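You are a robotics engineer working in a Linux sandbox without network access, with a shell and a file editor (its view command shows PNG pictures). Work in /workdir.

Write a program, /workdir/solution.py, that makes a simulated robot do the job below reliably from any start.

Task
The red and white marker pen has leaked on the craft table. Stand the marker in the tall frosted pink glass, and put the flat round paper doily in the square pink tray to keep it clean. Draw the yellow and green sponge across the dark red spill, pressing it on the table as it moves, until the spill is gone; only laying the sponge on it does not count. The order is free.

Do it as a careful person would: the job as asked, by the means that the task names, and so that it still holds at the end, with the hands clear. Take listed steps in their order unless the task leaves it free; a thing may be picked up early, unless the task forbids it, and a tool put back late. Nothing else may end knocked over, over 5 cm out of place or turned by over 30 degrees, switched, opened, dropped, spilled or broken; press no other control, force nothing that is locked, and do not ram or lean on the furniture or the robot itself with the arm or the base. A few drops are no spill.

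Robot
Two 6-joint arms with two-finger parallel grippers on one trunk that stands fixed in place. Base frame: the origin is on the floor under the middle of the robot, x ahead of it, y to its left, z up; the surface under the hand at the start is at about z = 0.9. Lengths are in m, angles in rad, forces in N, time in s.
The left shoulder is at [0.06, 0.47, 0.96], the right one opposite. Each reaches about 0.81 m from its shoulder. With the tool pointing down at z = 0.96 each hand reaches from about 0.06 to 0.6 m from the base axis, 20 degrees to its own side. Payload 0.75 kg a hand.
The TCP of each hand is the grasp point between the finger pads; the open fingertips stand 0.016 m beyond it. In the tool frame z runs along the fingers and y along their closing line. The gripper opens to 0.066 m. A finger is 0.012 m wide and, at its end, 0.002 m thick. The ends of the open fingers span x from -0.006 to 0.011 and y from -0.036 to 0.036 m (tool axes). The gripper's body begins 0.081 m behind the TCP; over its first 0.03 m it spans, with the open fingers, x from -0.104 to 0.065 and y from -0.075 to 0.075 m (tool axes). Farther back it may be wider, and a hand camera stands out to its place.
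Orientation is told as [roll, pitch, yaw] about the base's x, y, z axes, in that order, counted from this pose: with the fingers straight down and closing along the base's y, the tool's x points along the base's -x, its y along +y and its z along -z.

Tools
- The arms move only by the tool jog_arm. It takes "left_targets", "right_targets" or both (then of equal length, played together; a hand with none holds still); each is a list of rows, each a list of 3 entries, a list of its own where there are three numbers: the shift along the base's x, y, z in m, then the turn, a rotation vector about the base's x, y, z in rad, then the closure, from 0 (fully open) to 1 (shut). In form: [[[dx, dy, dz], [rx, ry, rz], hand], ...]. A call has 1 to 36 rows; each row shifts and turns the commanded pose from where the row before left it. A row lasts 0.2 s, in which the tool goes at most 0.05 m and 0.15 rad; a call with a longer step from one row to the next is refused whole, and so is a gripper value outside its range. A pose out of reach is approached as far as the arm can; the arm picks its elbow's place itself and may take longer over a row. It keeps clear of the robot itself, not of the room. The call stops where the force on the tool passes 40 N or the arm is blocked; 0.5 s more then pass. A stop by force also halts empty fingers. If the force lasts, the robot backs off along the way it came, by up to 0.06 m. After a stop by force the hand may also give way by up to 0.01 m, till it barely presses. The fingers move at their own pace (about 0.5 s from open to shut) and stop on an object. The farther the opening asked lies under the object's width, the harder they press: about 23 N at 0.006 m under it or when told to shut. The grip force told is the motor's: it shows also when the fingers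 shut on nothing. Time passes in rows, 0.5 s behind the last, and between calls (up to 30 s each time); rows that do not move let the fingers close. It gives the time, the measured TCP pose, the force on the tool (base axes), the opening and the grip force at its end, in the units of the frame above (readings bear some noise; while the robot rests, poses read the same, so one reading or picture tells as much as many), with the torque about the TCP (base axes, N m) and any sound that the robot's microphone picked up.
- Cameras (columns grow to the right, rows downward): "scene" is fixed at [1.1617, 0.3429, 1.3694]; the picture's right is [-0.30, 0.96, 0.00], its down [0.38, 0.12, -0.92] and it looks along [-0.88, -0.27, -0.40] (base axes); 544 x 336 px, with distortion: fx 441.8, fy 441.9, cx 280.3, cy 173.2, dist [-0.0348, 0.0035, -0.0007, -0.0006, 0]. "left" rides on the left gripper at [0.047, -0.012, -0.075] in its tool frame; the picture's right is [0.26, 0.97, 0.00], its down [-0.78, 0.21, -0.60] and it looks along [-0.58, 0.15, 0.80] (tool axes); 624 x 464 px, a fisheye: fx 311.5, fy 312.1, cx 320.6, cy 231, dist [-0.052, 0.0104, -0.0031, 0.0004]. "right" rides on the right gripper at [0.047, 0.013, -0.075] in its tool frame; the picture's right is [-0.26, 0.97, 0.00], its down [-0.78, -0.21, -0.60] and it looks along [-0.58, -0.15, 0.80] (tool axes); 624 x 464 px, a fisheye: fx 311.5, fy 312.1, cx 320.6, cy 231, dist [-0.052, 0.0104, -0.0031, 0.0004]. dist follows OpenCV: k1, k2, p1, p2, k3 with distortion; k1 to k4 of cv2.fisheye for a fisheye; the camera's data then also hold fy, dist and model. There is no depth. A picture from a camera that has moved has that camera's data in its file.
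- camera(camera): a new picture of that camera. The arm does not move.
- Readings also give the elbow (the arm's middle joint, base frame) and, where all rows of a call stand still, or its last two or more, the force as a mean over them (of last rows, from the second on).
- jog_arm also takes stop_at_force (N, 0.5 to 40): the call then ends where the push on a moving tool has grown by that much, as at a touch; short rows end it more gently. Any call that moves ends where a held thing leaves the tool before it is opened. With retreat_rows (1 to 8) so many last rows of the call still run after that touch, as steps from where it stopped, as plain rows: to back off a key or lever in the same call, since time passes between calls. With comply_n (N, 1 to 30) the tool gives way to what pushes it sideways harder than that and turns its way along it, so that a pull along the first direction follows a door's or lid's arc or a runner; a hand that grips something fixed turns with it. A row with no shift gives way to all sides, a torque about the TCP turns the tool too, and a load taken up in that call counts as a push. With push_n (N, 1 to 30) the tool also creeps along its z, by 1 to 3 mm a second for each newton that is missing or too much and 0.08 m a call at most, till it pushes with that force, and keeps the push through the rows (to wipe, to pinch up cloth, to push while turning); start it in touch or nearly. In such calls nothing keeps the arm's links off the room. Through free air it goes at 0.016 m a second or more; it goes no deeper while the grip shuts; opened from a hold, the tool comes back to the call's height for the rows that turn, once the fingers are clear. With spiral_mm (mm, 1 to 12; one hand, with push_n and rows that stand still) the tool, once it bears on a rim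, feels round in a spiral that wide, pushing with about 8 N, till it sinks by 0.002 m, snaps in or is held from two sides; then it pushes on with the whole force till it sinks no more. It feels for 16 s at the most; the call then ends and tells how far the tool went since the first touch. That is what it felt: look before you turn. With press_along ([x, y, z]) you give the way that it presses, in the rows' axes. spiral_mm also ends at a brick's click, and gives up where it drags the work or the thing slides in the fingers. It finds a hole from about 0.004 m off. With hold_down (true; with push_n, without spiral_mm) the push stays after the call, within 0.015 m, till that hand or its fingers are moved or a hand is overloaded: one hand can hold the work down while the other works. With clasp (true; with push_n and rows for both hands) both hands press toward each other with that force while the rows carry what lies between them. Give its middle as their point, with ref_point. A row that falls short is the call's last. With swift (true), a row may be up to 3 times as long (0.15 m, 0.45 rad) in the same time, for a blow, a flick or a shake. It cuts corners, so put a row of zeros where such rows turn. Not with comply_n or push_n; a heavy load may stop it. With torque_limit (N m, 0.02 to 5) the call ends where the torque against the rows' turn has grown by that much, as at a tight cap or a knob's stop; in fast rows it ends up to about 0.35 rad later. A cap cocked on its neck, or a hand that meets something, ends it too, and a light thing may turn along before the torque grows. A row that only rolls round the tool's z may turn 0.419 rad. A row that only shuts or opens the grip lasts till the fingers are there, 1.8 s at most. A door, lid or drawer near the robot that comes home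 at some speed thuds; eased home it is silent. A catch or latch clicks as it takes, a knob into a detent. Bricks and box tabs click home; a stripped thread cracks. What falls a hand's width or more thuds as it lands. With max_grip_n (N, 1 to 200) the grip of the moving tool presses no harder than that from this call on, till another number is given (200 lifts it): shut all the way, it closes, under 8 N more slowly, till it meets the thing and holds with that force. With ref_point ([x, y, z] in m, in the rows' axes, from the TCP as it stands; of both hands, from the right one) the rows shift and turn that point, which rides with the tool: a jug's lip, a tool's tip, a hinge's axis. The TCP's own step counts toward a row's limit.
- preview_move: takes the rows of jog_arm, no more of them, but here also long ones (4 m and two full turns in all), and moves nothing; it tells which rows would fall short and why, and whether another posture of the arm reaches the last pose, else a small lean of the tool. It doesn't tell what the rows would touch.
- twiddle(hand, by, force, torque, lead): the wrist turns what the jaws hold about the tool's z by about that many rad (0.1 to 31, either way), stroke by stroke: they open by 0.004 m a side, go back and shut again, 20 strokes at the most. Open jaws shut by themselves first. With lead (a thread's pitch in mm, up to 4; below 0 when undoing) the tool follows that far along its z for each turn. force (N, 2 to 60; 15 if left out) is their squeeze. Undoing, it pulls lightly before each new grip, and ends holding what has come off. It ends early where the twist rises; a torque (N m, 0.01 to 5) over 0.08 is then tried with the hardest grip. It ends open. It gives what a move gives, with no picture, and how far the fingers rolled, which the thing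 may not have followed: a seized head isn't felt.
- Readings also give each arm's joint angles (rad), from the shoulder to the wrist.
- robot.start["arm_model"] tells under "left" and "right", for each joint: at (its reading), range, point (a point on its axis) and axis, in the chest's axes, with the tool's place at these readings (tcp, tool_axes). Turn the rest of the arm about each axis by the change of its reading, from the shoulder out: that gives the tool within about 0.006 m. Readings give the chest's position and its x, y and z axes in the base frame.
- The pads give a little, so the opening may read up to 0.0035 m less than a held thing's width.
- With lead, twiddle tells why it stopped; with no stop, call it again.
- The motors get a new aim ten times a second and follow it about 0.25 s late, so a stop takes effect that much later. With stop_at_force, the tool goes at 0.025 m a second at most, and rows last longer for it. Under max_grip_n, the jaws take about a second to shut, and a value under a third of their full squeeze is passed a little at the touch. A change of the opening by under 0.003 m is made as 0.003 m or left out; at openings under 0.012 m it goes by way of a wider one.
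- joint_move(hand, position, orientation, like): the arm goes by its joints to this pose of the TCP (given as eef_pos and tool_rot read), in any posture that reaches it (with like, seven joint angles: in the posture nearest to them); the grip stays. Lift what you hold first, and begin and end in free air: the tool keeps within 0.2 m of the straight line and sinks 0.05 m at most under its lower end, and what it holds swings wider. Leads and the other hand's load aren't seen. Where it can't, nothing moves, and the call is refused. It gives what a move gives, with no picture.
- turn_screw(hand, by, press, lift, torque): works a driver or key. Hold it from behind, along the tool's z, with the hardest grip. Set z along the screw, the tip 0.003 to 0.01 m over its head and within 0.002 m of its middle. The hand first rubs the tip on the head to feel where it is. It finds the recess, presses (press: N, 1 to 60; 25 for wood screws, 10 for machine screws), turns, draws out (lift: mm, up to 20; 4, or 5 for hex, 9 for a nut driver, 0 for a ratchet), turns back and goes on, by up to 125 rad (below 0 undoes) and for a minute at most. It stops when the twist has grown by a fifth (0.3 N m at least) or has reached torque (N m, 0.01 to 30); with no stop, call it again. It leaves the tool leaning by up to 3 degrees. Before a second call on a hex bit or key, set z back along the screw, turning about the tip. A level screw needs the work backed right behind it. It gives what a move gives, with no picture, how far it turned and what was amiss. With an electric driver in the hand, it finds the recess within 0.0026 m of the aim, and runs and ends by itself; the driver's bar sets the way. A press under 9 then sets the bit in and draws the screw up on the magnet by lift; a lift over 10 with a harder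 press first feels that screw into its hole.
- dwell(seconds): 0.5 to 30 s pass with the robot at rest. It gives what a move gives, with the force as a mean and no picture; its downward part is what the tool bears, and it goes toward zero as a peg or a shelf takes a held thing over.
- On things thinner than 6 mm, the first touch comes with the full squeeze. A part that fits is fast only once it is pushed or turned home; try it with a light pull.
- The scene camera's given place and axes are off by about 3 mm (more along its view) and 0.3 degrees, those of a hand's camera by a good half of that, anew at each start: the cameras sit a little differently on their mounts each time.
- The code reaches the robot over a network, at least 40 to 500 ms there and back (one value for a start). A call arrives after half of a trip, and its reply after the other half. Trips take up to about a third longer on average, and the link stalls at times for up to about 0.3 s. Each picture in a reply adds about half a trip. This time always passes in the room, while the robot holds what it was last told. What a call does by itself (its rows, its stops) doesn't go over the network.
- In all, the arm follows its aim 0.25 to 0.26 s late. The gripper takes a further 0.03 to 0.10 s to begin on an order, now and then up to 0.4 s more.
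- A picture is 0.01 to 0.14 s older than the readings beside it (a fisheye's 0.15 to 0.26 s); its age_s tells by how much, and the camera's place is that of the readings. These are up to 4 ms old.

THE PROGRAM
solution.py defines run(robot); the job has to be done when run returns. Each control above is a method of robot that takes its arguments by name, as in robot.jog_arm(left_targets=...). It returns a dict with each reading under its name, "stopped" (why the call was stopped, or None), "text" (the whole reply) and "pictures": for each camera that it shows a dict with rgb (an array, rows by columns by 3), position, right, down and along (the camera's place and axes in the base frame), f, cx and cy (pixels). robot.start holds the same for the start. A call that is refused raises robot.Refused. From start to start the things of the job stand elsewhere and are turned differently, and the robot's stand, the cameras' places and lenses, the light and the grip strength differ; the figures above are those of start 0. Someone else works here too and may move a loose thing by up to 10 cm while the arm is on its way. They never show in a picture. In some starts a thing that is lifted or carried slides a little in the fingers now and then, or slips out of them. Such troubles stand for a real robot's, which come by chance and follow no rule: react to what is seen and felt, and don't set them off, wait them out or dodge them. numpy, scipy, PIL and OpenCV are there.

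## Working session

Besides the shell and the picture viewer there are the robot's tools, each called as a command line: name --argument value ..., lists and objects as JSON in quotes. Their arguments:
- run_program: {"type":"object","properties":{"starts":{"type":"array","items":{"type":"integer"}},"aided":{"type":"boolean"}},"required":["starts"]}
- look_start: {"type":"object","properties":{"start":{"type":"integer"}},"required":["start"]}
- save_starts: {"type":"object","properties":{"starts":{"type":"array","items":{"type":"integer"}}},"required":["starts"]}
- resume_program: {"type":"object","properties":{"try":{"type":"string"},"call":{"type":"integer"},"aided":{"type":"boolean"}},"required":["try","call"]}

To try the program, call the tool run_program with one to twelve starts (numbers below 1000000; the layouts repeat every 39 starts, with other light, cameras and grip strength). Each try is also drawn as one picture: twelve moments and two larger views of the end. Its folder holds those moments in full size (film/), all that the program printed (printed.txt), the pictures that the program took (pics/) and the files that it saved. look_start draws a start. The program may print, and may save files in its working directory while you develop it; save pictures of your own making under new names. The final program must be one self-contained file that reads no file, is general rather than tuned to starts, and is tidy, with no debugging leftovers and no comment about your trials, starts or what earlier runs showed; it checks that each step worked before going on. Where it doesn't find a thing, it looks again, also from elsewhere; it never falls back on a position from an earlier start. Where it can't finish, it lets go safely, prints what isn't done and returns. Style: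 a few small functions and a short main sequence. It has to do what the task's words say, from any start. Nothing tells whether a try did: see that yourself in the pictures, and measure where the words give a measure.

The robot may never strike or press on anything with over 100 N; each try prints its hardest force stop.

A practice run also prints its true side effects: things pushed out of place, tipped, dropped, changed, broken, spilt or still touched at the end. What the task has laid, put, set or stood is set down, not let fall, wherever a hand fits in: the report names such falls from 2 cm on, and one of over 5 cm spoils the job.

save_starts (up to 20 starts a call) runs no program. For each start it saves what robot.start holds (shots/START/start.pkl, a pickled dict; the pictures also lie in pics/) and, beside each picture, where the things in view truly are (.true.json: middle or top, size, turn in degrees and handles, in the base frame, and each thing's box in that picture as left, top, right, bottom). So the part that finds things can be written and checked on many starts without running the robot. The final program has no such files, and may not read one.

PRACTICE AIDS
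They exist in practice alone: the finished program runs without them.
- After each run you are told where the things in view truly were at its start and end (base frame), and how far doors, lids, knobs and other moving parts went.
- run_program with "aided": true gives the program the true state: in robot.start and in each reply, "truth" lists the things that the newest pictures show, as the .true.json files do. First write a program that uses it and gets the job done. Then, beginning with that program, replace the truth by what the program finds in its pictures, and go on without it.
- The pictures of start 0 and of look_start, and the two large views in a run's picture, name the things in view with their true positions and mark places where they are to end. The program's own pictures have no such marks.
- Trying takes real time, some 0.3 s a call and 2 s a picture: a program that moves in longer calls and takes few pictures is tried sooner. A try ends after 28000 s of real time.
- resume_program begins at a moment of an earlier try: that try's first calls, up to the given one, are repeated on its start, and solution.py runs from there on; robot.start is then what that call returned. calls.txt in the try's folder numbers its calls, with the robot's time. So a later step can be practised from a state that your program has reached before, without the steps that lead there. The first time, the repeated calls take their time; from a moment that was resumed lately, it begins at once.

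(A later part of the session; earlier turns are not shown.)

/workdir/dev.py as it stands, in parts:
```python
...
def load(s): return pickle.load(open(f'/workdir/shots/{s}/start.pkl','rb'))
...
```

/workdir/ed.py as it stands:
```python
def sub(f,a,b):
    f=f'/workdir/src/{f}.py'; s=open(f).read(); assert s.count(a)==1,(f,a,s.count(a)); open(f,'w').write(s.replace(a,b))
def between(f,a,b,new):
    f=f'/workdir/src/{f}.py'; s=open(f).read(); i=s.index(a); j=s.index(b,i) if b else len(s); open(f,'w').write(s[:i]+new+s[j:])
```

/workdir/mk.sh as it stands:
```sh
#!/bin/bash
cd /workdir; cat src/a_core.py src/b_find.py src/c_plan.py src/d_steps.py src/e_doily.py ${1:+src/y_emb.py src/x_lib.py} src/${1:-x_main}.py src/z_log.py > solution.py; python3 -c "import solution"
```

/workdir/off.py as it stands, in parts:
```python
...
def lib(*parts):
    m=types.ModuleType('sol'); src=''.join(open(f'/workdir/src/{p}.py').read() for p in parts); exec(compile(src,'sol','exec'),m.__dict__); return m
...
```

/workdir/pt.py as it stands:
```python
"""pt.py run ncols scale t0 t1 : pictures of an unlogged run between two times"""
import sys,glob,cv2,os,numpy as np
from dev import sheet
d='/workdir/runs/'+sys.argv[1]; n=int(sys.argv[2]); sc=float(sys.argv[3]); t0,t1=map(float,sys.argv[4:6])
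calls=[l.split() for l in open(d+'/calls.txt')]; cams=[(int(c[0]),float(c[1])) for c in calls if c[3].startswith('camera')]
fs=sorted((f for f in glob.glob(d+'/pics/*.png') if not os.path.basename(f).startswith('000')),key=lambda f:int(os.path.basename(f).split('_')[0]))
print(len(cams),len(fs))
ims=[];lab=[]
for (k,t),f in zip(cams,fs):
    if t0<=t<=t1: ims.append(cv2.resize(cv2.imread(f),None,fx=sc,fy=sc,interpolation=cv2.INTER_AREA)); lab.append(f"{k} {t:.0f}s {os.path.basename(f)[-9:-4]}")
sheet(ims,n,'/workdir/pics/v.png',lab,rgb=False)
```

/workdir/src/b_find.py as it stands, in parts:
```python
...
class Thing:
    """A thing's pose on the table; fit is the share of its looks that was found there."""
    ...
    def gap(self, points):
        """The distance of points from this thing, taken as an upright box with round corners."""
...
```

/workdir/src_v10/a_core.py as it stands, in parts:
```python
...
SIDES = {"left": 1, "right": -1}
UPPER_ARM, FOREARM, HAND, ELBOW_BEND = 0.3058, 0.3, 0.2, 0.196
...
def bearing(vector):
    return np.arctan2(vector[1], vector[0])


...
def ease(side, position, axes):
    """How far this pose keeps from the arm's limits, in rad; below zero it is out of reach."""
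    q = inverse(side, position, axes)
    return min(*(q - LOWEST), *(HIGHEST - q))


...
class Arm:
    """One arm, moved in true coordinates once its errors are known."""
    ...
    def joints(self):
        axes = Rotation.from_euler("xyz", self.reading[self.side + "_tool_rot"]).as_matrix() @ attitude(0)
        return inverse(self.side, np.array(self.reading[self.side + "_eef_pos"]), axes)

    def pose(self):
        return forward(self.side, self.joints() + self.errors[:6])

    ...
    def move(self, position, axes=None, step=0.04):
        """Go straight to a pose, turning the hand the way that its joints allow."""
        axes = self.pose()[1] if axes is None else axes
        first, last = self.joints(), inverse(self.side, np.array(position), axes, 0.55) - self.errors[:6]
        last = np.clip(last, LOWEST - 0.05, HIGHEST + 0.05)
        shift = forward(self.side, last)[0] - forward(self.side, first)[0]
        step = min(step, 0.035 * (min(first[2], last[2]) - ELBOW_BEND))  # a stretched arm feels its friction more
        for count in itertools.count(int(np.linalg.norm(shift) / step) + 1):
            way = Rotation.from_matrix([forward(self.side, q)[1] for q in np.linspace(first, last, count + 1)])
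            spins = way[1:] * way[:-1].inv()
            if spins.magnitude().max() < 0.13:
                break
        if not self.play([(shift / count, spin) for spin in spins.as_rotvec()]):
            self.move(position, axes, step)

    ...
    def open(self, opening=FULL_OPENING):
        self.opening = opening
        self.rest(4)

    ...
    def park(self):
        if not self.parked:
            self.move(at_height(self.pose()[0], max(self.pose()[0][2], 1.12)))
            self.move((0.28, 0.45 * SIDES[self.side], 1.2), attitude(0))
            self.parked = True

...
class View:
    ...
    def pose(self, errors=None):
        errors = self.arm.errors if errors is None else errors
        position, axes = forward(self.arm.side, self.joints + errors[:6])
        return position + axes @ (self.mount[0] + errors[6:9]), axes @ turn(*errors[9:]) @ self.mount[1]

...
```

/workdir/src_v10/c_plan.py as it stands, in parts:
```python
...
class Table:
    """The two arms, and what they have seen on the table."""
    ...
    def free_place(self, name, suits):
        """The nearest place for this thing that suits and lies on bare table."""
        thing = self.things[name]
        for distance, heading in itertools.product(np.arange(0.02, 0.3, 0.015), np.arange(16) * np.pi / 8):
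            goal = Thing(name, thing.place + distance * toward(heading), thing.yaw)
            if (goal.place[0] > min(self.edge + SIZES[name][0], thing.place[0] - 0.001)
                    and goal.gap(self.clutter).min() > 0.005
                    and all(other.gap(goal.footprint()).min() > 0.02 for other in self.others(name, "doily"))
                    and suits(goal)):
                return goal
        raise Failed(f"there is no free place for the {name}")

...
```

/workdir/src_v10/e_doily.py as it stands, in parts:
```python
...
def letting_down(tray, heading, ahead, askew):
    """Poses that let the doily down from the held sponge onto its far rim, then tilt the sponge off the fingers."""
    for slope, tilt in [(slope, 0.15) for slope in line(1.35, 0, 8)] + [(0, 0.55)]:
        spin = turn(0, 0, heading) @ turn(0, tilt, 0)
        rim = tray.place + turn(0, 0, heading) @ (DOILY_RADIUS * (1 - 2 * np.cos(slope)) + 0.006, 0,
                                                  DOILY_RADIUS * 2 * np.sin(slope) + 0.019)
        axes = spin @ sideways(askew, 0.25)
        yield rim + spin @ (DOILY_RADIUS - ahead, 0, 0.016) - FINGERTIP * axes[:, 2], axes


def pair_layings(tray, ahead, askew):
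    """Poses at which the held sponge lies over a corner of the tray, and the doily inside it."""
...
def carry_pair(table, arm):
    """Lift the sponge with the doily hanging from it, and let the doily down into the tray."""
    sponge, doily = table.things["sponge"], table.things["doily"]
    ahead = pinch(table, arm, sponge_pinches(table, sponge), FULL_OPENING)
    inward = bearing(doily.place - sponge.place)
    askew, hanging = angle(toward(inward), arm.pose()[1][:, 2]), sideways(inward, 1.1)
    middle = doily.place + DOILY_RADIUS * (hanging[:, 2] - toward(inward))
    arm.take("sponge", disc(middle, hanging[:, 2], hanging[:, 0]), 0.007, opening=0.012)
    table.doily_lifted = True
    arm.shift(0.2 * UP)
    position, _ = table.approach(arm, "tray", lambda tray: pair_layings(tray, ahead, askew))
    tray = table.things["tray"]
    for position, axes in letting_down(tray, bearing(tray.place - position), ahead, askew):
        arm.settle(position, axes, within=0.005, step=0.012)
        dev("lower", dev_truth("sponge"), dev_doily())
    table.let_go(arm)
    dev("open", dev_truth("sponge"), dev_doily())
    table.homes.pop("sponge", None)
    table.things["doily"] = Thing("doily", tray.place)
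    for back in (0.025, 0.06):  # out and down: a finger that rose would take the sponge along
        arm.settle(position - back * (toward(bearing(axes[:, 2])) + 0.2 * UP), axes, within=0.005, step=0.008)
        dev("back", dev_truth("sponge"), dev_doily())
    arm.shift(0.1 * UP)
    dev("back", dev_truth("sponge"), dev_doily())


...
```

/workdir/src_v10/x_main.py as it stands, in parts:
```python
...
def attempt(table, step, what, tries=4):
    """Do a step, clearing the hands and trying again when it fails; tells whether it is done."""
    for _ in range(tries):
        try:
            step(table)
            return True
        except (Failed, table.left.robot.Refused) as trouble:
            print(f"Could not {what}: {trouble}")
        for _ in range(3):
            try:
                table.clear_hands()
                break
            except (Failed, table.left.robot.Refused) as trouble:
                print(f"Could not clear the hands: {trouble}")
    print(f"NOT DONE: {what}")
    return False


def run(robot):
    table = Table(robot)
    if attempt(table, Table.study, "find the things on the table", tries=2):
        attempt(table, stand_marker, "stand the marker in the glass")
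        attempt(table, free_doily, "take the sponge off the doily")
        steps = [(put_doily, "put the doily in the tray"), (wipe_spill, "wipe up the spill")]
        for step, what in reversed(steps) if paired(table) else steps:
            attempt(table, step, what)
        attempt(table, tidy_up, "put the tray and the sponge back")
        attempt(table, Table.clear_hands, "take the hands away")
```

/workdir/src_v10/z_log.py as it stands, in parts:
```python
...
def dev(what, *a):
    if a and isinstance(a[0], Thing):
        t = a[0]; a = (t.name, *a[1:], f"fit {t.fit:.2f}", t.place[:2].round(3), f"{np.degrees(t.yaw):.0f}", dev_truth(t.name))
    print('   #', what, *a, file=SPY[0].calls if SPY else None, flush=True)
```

View /workdir/pics/v.png

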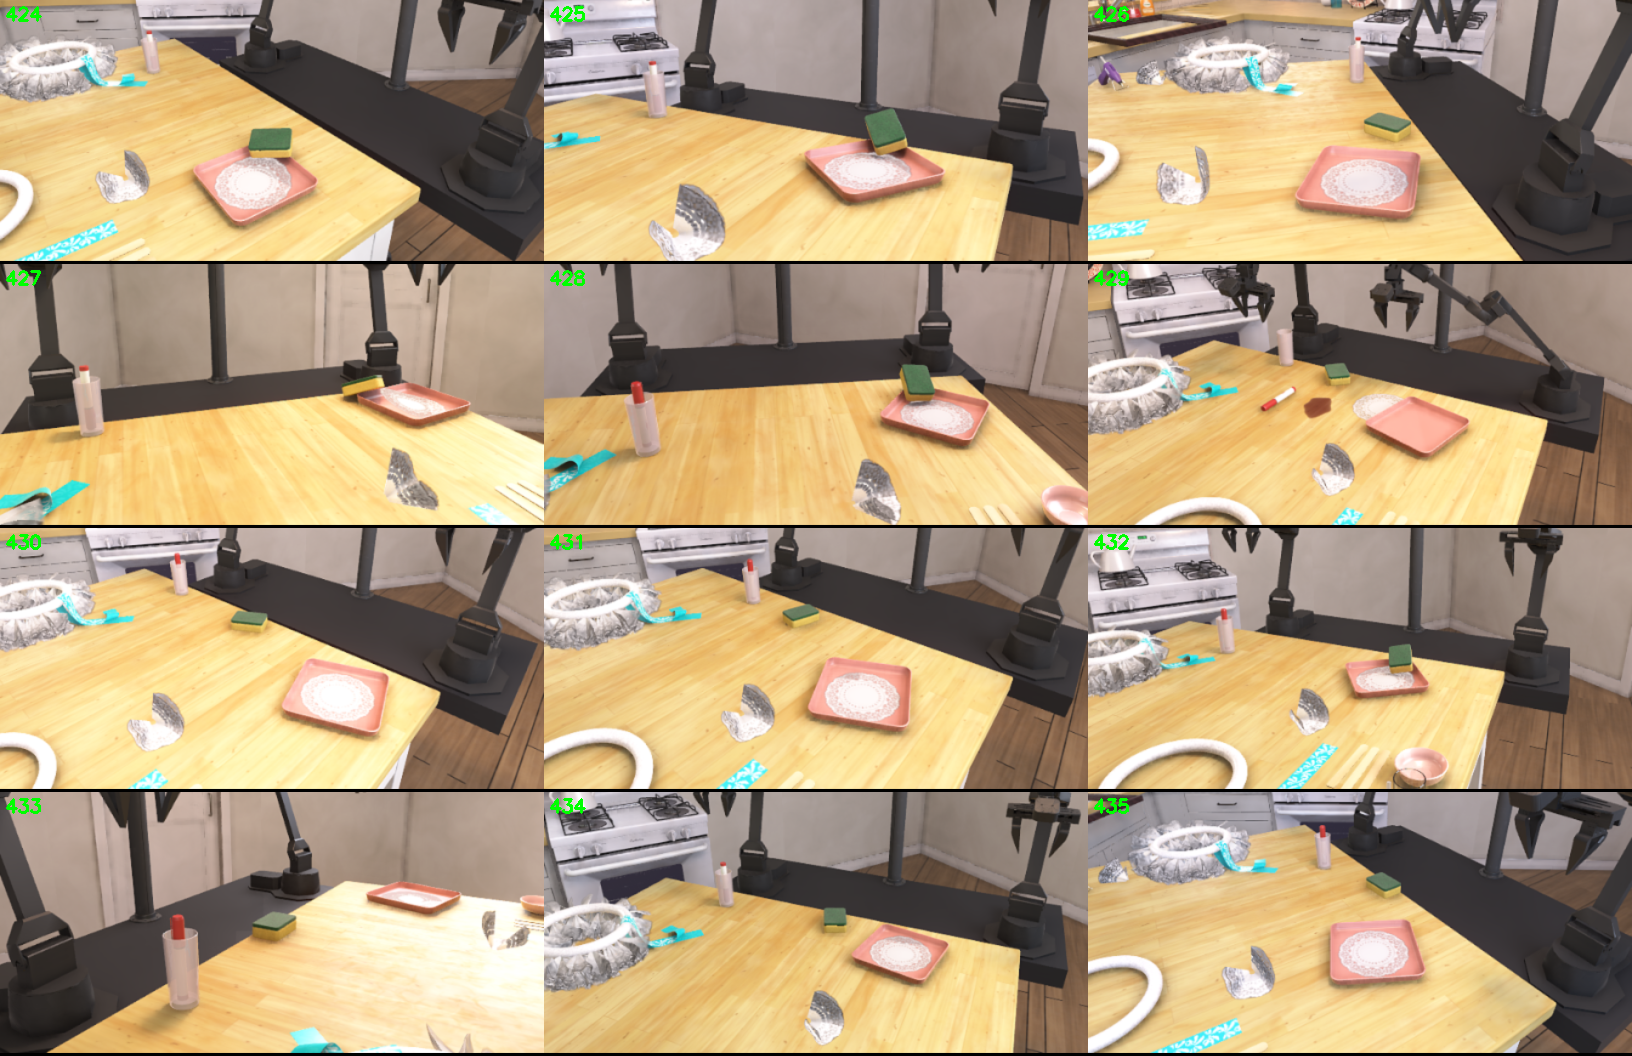

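```bash
cd /workdir; cat >> t.py <<'P'
P
python3 - <<'P'
from off import *
S=lib('a_core')
rows=[]
for f in sorted(glob.glob('shots/*/start.pkl'),key=lambda f:int(f.split('/')[1])):
    st=pickle.load(open(f,'rb')); n=int(f.split('/')[1])
    class Rb: start=st
    for side in S.SIDES:
        a=S.Arm(Rb,side); q=a.joints(); qr=np.array(st[side+'_joint angles'])
        rows.append((qr[3],n,side,np.array(st[side+'_eef_pos']),np.array(st[side+'_tool_rot']),q,qr))
rows.sort(key=lambda r:r[0])
for r in rows[:8]: print(*r)
print(np.round([r[0] for r in rows[:40]],2))
print(np.min([r[3] for r in rows],axis=0),np.max([r[3] for r in rows],axis=0),np.abs([r[4] for r in rows]).max(axis=0))
st=pickle.load(open('shots/429/start.pkl','rb')); print([j['range'] for j in st['arm_model']['left']['joints']] if 'joints' in st['arm_model']['left'] else st['arm_model']['left'])
P
head -8 runs/0*_start200/calls.txt; ls -d runs/*_start200 runs/*_start7
```

```text
0.211 429 left [0.2895 0.0222 1.0937] [ 0.012  0.005 -0.002] [-1.0976  0.7916  0.196   0.0013  2.1669 -1.0949] [1.098 0.785 0.    0.211 0.    2.159 1.094]
0.264 219 left [0.2892 0.0225 1.0934] [ 0.013  0.007 -0.004] [-1.0974  0.7768  0.2266 -0.0003  2.1529 -1.0935] [1.098 0.759 0.    0.264 0.002 2.135 1.094]
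0.309 225 left [0.2896 0.0236 1.0939] [ 0.012  0.005 -0.002] [-1.0962  0.7407  0.2961  0.0012  2.1178 -1.0935] [1.096 0.735 0.    0.309 0.    2.11  1.094]
0.333 250 left [0.2894 0.0242 1.0935] [ 0.012  0.007 -0.002] [-1.0953  0.7243  0.3295 -0.0008  2.1017 -1.0936] [1.094 0.723 0.    0.333 0.002 2.101 1.093]
0.353 251 left [0.2895 0.0249 1.0942] [ 0.011  0.005 -0.002] [-1.095   0.7134  0.3477  0.0007  2.0925 -1.0926] [1.094 0.712 0.    0.353 0.002 2.091 1.093]
0.387 200 left [0.2895 0.0261 1.0935] [0.014 0.007 0.   ] [-1.0937  0.7006  0.375   0.0002  2.0817 -1.0936] [1.094 0.695 0.    0.387 0.    2.075 1.093]
0.431 203 left [0.289  0.0277 1.0935] [ 0.014  0.005 -0.002] [-1.0939  0.6743  0.4246  0.0023  2.0574 -1.0908] [1.093 0.672 0.    0.431 0.    2.054 1.091]
0.438 217 left [0.2896 0.0284 1.0943] [ 0.012  0.005 -0.002] [-1.0918  0.6706  0.4285  0.0013  2.0554 -1.0892] [1.093 0.667 0.    0.438 0.    2.051 1.089]
[0.21 0.26 0.31 0.33 0.35 0.39 0.43 0.44 0.48 0.5  0.52 0.52 0.52 0.53 0.54 0.55 0.56 0.57 0.57 0.57 0.59 0.61 0.61 0.62 0.63 0.63 0.64 0.64 0.66 0.67 0.67 0.68 0.68 0.69 0.7  0.7  0.72 0.72 0.72
 0.72]
[ 0.2561 -0.7774  1.0814] [0.4198 0.471  1.1886] [0.026 0.025 0.007]
{'at': [1.09729, 0.78505, 0.0, 0.21066, -0.00017, 2.15967, 1.09467], 'range': [[-3.05433, 3.05433], [-1.81514, 1.22173], [0.0, 0.0], [0.03491, 3.10669], [-3.05433, 3.05433], [-1.8326, 2.19911], [-3.05433, 3.05433]], 'point': [[0.06, 0.47, -0.0481], [0.06, 0.47, 0.0], [0.06, 0.47, 0.0], [0.1759, 0.2438, 0.1701], [0.2525, 0.0944, 0.2789], [0.2907, 0.0197, 0.3333], [0.2901, 0.021, 0.2285]], 'axis': [[0.0, 0.0, -1.0], [0.89, 0.456, 0.0], [0.0, 0.0, 0.0], [0.89, 0.456, 0.0], [-0.3827, 0.7468, -0.5439], [0.8899, 0.4562, 0.0002], [0.0061, -0.0124, 0.9999]], 'slides': [False, False, False, False, False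, False, False], 'tcp': [0.2896, 0.0222, 0.1335], 'tool_axes': [[-1.0, 0.0015, 0.0053], [0.0016, 0.9999, 0.0124], [-0.0053, 0.0124, -0.9999]]}
runs/013_start7
runs/015_start7
runs/016_start7
runs/017_start7
runs/018_start7
runs/019_start7
runs/020_start7
runs/021_start7
runs/047_start7
runs/048_start7head: cannot open 'runs/0*_start200/calls.txt' for reading: No such file or directory
ls: cannot access 'runs/*_start200': No such file or directory
```

```bash
cd /workdir; python3 - <<'P'
from ed import *
sub('a_core','''        step = min(step, 0.035 * (min(first[2], last[2]) - ELBOW_BEND))  # a stretched arm feels its friction more
''','''        bend = min(first[2], last[2]) - ELBOW_BEND
        step = min(step, max(0.035 * bend, 0.003))  # a stretched arm feels its friction more
''')
P
cat > src/x_e20.py <<'P'


def run(robot):
    table = Table(robot)
    print([robot.start[s + "_joint angles"][3] for s in SIDES])
    for arm in table.arms:
        try:
            arm.park()
            print(arm.side, arm.reading["time_s"], arm.pose()[0].round(3), arm.reading[arm.side + "_joint angles"])
        except Failed as e:
            print("failed", e, arm.reading[arm.side + "_joint angles"])
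P
./mk.sh x_e20; tail -3 runs/064_start427/calls.txt; python3 pt.py 064_start427 3 0.65 530 600
```

```text
399 590.6 s jog_arm
400 591.6 s jog_arm
401 593.4 s jog_arm
63 63
```

View /workdir/pics/v.png

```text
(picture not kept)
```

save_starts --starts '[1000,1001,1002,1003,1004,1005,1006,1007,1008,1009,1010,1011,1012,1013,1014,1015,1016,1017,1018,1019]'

```text
shots/1000: start.pkl, pics/000_scene.true.json, pics/000_right.true.json, pics/000_left.true.json
shots/1001: start.pkl, pics/000_scene.true.json, pics/000_right.true.json, pics/000_left.true.json
shots/1002: start.pkl, pics/000_scene.true.json, pics/000_right.true.json, pics/000_left.true.json
shots/1003: start.pkl, pics/000_scene.true.json, pics/000_right.true.json, pics/000_left.true.json
shots/1004: start.pkl, pics/000_scene.true.json, pics/000_right.true.json, pics/000_left.true.json
shots/1005: start.pkl, pics/000_scene.true.json, pics/000_right.true.json, pics/000_left.true.json
shots/1006: start.pkl, pics/000_scene.true.json, pics/000_right.true.json, pics/000_left.true.json
shots/1007: start.pkl, pics/000_scene.true.json, pics/000_right.true.json, pics/000_left.true.json
shots/1008: start.pkl, pics/000_scene.true.json, pics/000_right.true.json, pics/000_left.true.json
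shots/1009: start.pkl, pics/000_scene.true.json, pics/000_right.true.json, pics/000_left.true.json
shots/1010: start.pkl, pics/000_scene.true.json, pics/000_right.true.json, pics/000_left.true.json
shots/1011: start.pkl, pics/000_scene.true.json, pics/000_right.true.json, pics/000_left.true.json
shots/1012: start.pkl, pics/000_scene.true.json, pics/000_right.true.json, pics/000_left.true.json
shots/1013: start.pkl, pics/000_scene.true.json, pics/000_right.true.json, pics/000_left.true.json
shots/1014: start.pkl, pics/000_scene.true.json, pics/000_right.true.json, pics/000_left.true.json
shots/1015: start.pkl, pics/000_scene.true.json, pics/000_right.true.json, pics/000_left.true.json
shots/1016: start.pkl, pics/000_scene.true.json, pics/000_right.true.json, pics/000_left.true.json
shots/1017: start.pkl, pics/000_scene.true.json, pics/000_right.true.json, pics/000_left.true.json
shots/1018: start.pkl, pics/000_scene.true.json, pics/000_right.true.json, pics/000_left.true.json
shots/1019: start.pkl, pics/000_scene.true.json, pics/000_right.true.json, pics/000_left.true.json
```

```bash
cd /workdir; grep -n "bend = \|stretched arm" src/a_core.py solution.py; tail -5 solution.py; python3 - <<'P'
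from off import *
rows=[]
for f in glob.glob('shots/*/start.pkl'):
    st=pickle.load(open(f,'rb')); n=int(f.split('/')[1])
    for side in ('left','right'): rows.append((st[side+'_joint angles'][3],n,side))
print(sorted(rows)[:12])
P
```

```text
src/a_core.py:131:        bend = min(first[2], last[2]) - ELBOW_BEND
src/a_core.py:132:        step = min(step, max(0.035 * bend, 0.003))  # a stretched arm feels its friction more
solution.py:131:        bend = min(first[2], last[2]) - ELBOW_BEND
solution.py:132:        step = min(step, max(0.035 * bend, 0.003))  # a stretched arm feels its friction more
    return '' if not d else f"{(np.array(d['centre']) - [*t['centre'][:2], 0.9]).round(3)} top {d['top_z']} open {d['lies_open']} z {[c[2] for c in d['own_corners']]}"
def dev(what, *a):
    if a and isinstance(a[0], Thing):
        t = a[0]; a = (t.name, *a[1:], f"fit {t.fit:.2f}", t.place[:2].round(3), f"{np.degrees(t.yaw):.0f}", dev_truth(t.name))
    print('   #', what, *a, file=SPY[0].calls if SPY else None, flush=True)
[(0.211, 429, 'left'), (0.264, 219, 'left'), (0.309, 225, 'left'), (0.333, 250, 'left'), (0.353, 251, 'left'), (0.38, 1001, 'left'), (0.387, 200, 'left'), (0.391, 1002, 'left'), (0.431, 203, 'left'), (0.438, 217, 'left'), (0.461, 1006, 'left'), (0.483, 7, 'left')]
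```

run_program --starts '[429,219,250]' --aided true

```text
start 429: the program ran to its end; ended at 11 s after 4 calls; force stops 0; side effects: none; picture: runs/067_start429/film.png
truly, at the start (base frame, m): marker pen middle [0.539, -0.223, 0.909], turned -1.0 degrees; pink tumbler top [0.32, -0.364, 0.909], turned -69.0 degrees; flat paper doily middle [0.43, 0.049, 0.9], its own corners [[0.479, 0.118, 0.9], [0.36, 0.098, 0.9], [0.38, -0.02, 0.9], [0.499, 0.0, 0.9]], 100% lying open; doily tray middle [0.484, 0.179, 0.911], turned 75.0 degrees; sponge middle [0.337, -0.153, 0.916]; frosted glass middle [0.32, -0.364, 0.958], turned -69.0 degrees; hanging ribbon middle [0.632, -0.457, 0.921], its own corners [[0.53, -0.392, 0.9], [0.554, -0.362, 0.9], [0.582, -0.497, 0.9], [0.545, -0.488, 0.9]], 54% lying open; doily wreath middle [0.756, -0.592, 0.958], turned 180.0 degrees
truly, at the end (base frame, m): marker pen middle [0.539, -0.223, 0.909], turned -1.0 degrees; pink tumbler top [0.32, -0.364, 0.909], turned -69.0 degrees; flat paper doily middle [0.43, 0.049, 0.9], its own corners [[0.479, 0.118, 0.9], [0.36, 0.098, 0.9], [0.38, -0.02, 0.9], [0.499, 0.0, 0.9]], 100% lying open; doily tray middle [0.484, 0.179, 0.911], turned 75.0 degrees; sponge middle [0.337, -0.153, 0.916]; frosted glass middle [0.32, -0.364, 0.958], turned -69.0 degrees; hanging ribbon middle [0.632, -0.457, 0.921], its own corners [[0.53, -0.392, 0.9], [0.554, -0.362, 0.9], [0.582, -0.497, 0.9], [0.545, -0.488, 0.9]], 54% lying open
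[0.211, 1.4]
left 8.2 [0.283 0.455 1.215] [0.033, -0.311, 0.0, 1.354, 0.047, 2.101, 0.059]
right 11.0 [ 0.287 -0.449  1.2  ] [0.094, -0.325, 0.0, 1.424, 0.0, 2.044, 0.091]

start 219: the program ran to its end; ended at 11 s after 4 calls; force stops 0; side effects: none; picture: runs/067_start219/film.png
truly, at the start (base frame, m): marker pen middle [0.4, -0.256, 0.909], turned -4.0 degrees; pink tumbler top [0.361, -0.371, 0.909], turned 31.0 degrees; flat paper doily middle [0.38, -0.001, 0.9], its own corners [[0.428, 0.069, 0.9], [0.31, 0.046, 0.9], [0.333, -0.072, 0.9], [0.451, -0.049, 0.9]], 100% lying open; doily tray middle [0.478, 0.135, 0.911], turned -8.0 degrees; sponge middle [0.337, -0.145, 0.916]; frosted glass middle [0.361, -0.371, 0.958], turned 31.0 degrees; hanging ribbon middle [0.582, -0.507, 0.921], its own corners [[0.48, -0.442, 0.9], [0.504, -0.412, 0.9], [0.532, -0.547, 0.9], [0.495, -0.538, 0.9]], 54% lying open
truly, at the end (base frame, m): marker pen middle [0.4, -0.256, 0.909], turned -4.0 degrees; pink tumbler top [0.361, -0.371, 0.909], turned 31.0 degrees; flat paper doily middle [0.38, -0.001, 0.9], its own corners [[0.428, 0.069, 0.9], [0.31, 0.046, 0.9], [0.333, -0.072, 0.9], [0.451, -0.049, 0.9]], 100% lying open; doily tray middle [0.478, 0.135, 0.911], turned -8.0 degrees; sponge middle [0.337, -0.145, 0.916]; frosted glass middle [0.361, -0.371, 0.958], turned 31.0 degrees; hanging ribbon middle [0.582, -0.507, 0.921], its own corners [[0.48, -0.442, 0.9], [0.504, -0.412, 0.9], [0.532, -0.547, 0.9], [0.495, -0.538, 0.9]], 54% lying open
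[0.264, 1.405]
left 8.1 [0.283 0.451 1.214] [0.052, -0.307, 0.0, 1.354, 0.042, 2.105, 0.075]
right 10.8 [ 0.284 -0.447  1.198] [0.105, -0.325, 0.0, 1.429, -0.002, 2.054, 0.105]

start 250: the program ran to its end; ended at 10 s after 4 calls; force stops 0; side effects: none; picture: runs/067_start250/film.png
truly, at the start (base frame, m): marker pen middle [0.506, -0.305, 0.909], turned 162.0 degrees; pink tumbler top [0.489, -0.531, 0.909], turned -163.0 degrees; flat paper doily middle [0.429, 0.0, 0.9], its own corners [[0.478, 0.069, 0.9], [0.36, 0.049, 0.9], [0.38, -0.069, 0.9], [0.499, -0.049, 0.9]], 100% lying open; doily tray middle [0.529, 0.151, 0.911], turned 32.0 degrees; sponge middle [0.337, -0.183, 0.916]; frosted glass middle [0.489, -0.531, 0.958], turned -163.0 degrees; hanging ribbon middle [0.632, -0.507, 0.921], its own corners [[0.531, -0.442, 0.9], [0.554, -0.412, 0.9], [0.582, -0.547, 0.9], [0.546, -0.538, 0.9]], 54% lying open
truly, at the end (base frame, m): marker pen middle [0.506, -0.305, 0.909], turned 162.0 degrees; pink tumbler top [0.489, -0.531, 0.909], turned -163.0 degrees; flat paper doily middle [0.429, 0.0, 0.9], its own corners [[0.478, 0.069, 0.9], [0.36, 0.049, 0.9], [0.38, -0.069, 0.9], [0.499, -0.049, 0.9]], 100% lying open; doily tray middle [0.529, 0.151, 0.911], turned 32.0 degrees; sponge middle [0.337, -0.183, 0.916]; frosted glass middle [0.489, -0.531, 0.958], turned -163.0 degrees
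[0.333, 1.602]
left 7.4 [0.281 0.454 1.214] [0.044, -0.316, 0.0, 1.363, 0.038, 2.101, 0.066]
right 10.2 [ 0.285 -0.447  1.202] [0.103, -0.318, 0.0, 1.41, 0.0, 2.068, 0.101]
```

```bash
cd /workdir; grep -n -i "stop" runs/064_start42[58]/calls.txt | cut -c1-170; python3 - <<'P'
from off import *
S=lib('a_core','b_find','c_plan','d_steps','e_doily')
trays={34:((0.54,0.19),-92),35:((0.382,0.235),142),37:((0.379,0.35),-79),38:((0.492,0.306),-129),3:((0.424,0.119),-145)}
for L,(p,yaw) in trays.items():
    tray=S.Thing('tray',p,np.radians(yaw))
    for askew in(0,-0.15,-0.3):
        opts=list(S.pair_layings(tray,0.14,askew))
        o=max(opts,key=lambda o:o.liking+min(S.ease('left',o.position,o.axes),S.ease('left',o.position+o.offset,o.axes),0.25))
        h=S.bearing(tray.place-o.position)
        print(L,askew,len(opts),'heading',round(np.degrees(h)),'off',round((np.degrees(h)-yaw)%90-45),'slack',round(min(S.ease('left',*q) for q in S.letting_down(tray,h,0.14,askew)),2))
P
python3 pt.py 064_start428 4 0.5 115 260
```

```text
34 0 4 heading 32 off -11 slack 0.34
34 -0.15 5 heading 42 off -1 slack 0.31
34 -0.3 6 heading 41 off -2 slack 0.53
35 0 9 heading 7 off 0 slack 0.44
35 -0.15 9 heading 6 off -1 slack 0.31
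35 -0.3 9 heading 5 off -2 slack 0.18
37 0 9 heading 56 off 0 slack 0.2
37 -0.15 7 heading 55 off -1 slack 0.32
37 -0.3 7 heading 54 off -2 slack 0.44
38 0 7 heading 6 off 0 slack 0.25
38 -0.15 5 heading 11 off 5 slack 0.24
38 -0.3 5 heading 16 off 10 slack 0.24
3 0 7 heading -10 off 0 slack 0.51
3 -0.15 7 heading -11 off -1 slack 0.39
3 -0.3 5 heading -12 off -2 slack 0.15
79 79
```

View /workdir/pics/v.png

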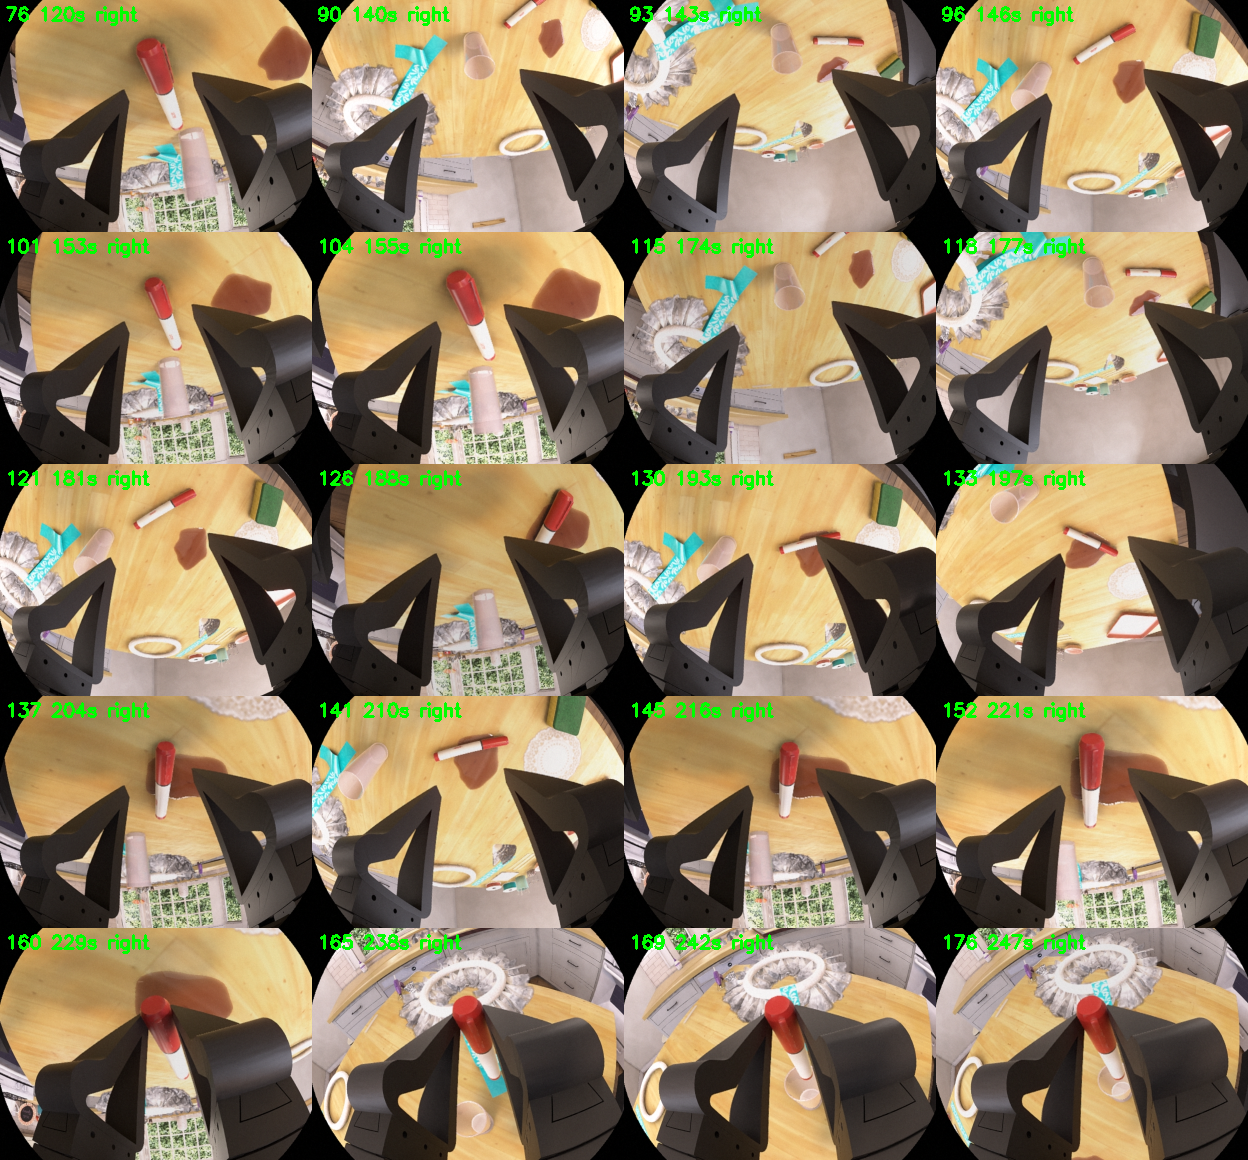

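```bash
cd /workdir; python3 - <<'P'
from ed import *
sub('x_main','''        except (Failed, table.left.robot.Refused) as trouble:
            print(f"Could not {what}: {trouble}")''','''        except Exception as trouble:
            print(f"Could not {what}: {trouble}")''')
sub('x_main','''            except (Failed, table.left.robot.Refused) as trouble:
                print(f"Could not clear''','''            except Exception as trouble:
                print(f"Could not clear''')
sub('x_main','''"stand the marker in the glass")''','''"stand the marker in the glass", tries=7)''')
sub('c_plan','goal.gap(self.clutter).min() > 0.005','goal.gap(self.clutter).min(initial=1) > 0.005')
sub('e_doily','np.cos(slope)) + 0.006, 0,','np.cos(slope)) + 0.012, 0,')
sub('e_doily','''    tray = table.things["tray"]
    for position, axes in letting_down(''','''    tray = table.things["tray"]
    dev("pair", round(askew, 2), round(ahead, 3), "off", round(np.degrees(bearing(tray.place - position) - tray.yaw) % 90 - 45))
    for position, axes in letting_down(''')
P
./mk.sh; cat src/x_main.py | head -22; cat sq.sh
```

```text
# ---------------------------------------------------------------- the job

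def attempt(table, step, what, tries=4):
    """Do a step, clearing the hands and trying again when it fails; tells whether it is done."""
    for _ in range(tries):
        try:
            step(table)
            return True
        except Exception as trouble:
            print(f"Could not {what}: {trouble}")
        for _ in range(3):
            try:
                table.clear_hands()
                break
            except Exception as trouble:
                print(f"Could not clear the hands: {trouble}")
    print(f"NOT DONE: {what}")
    return False


#!/bin/bash
# sq.sh run from to : compact log by call number
f=$(ls -d runs/$1 | tail -1)/moves.txt
grep -v "MOVED wooden\|MOVED pink tum" $f | awk -v a=$2 -v b=$3 '{ if ($1 ~ /^[0-9]+$/) n=$1; if (n>=a && n<=b) print }' | sed 's/; the commanded pose is now the measured one//; s/stopped in row//; s/ t=[0-9.]*//; s/  */ /g; s/\[ /[/g; s/, / /g' | grep -E "${4:-.}" | cut -c1-${5:-135}
```

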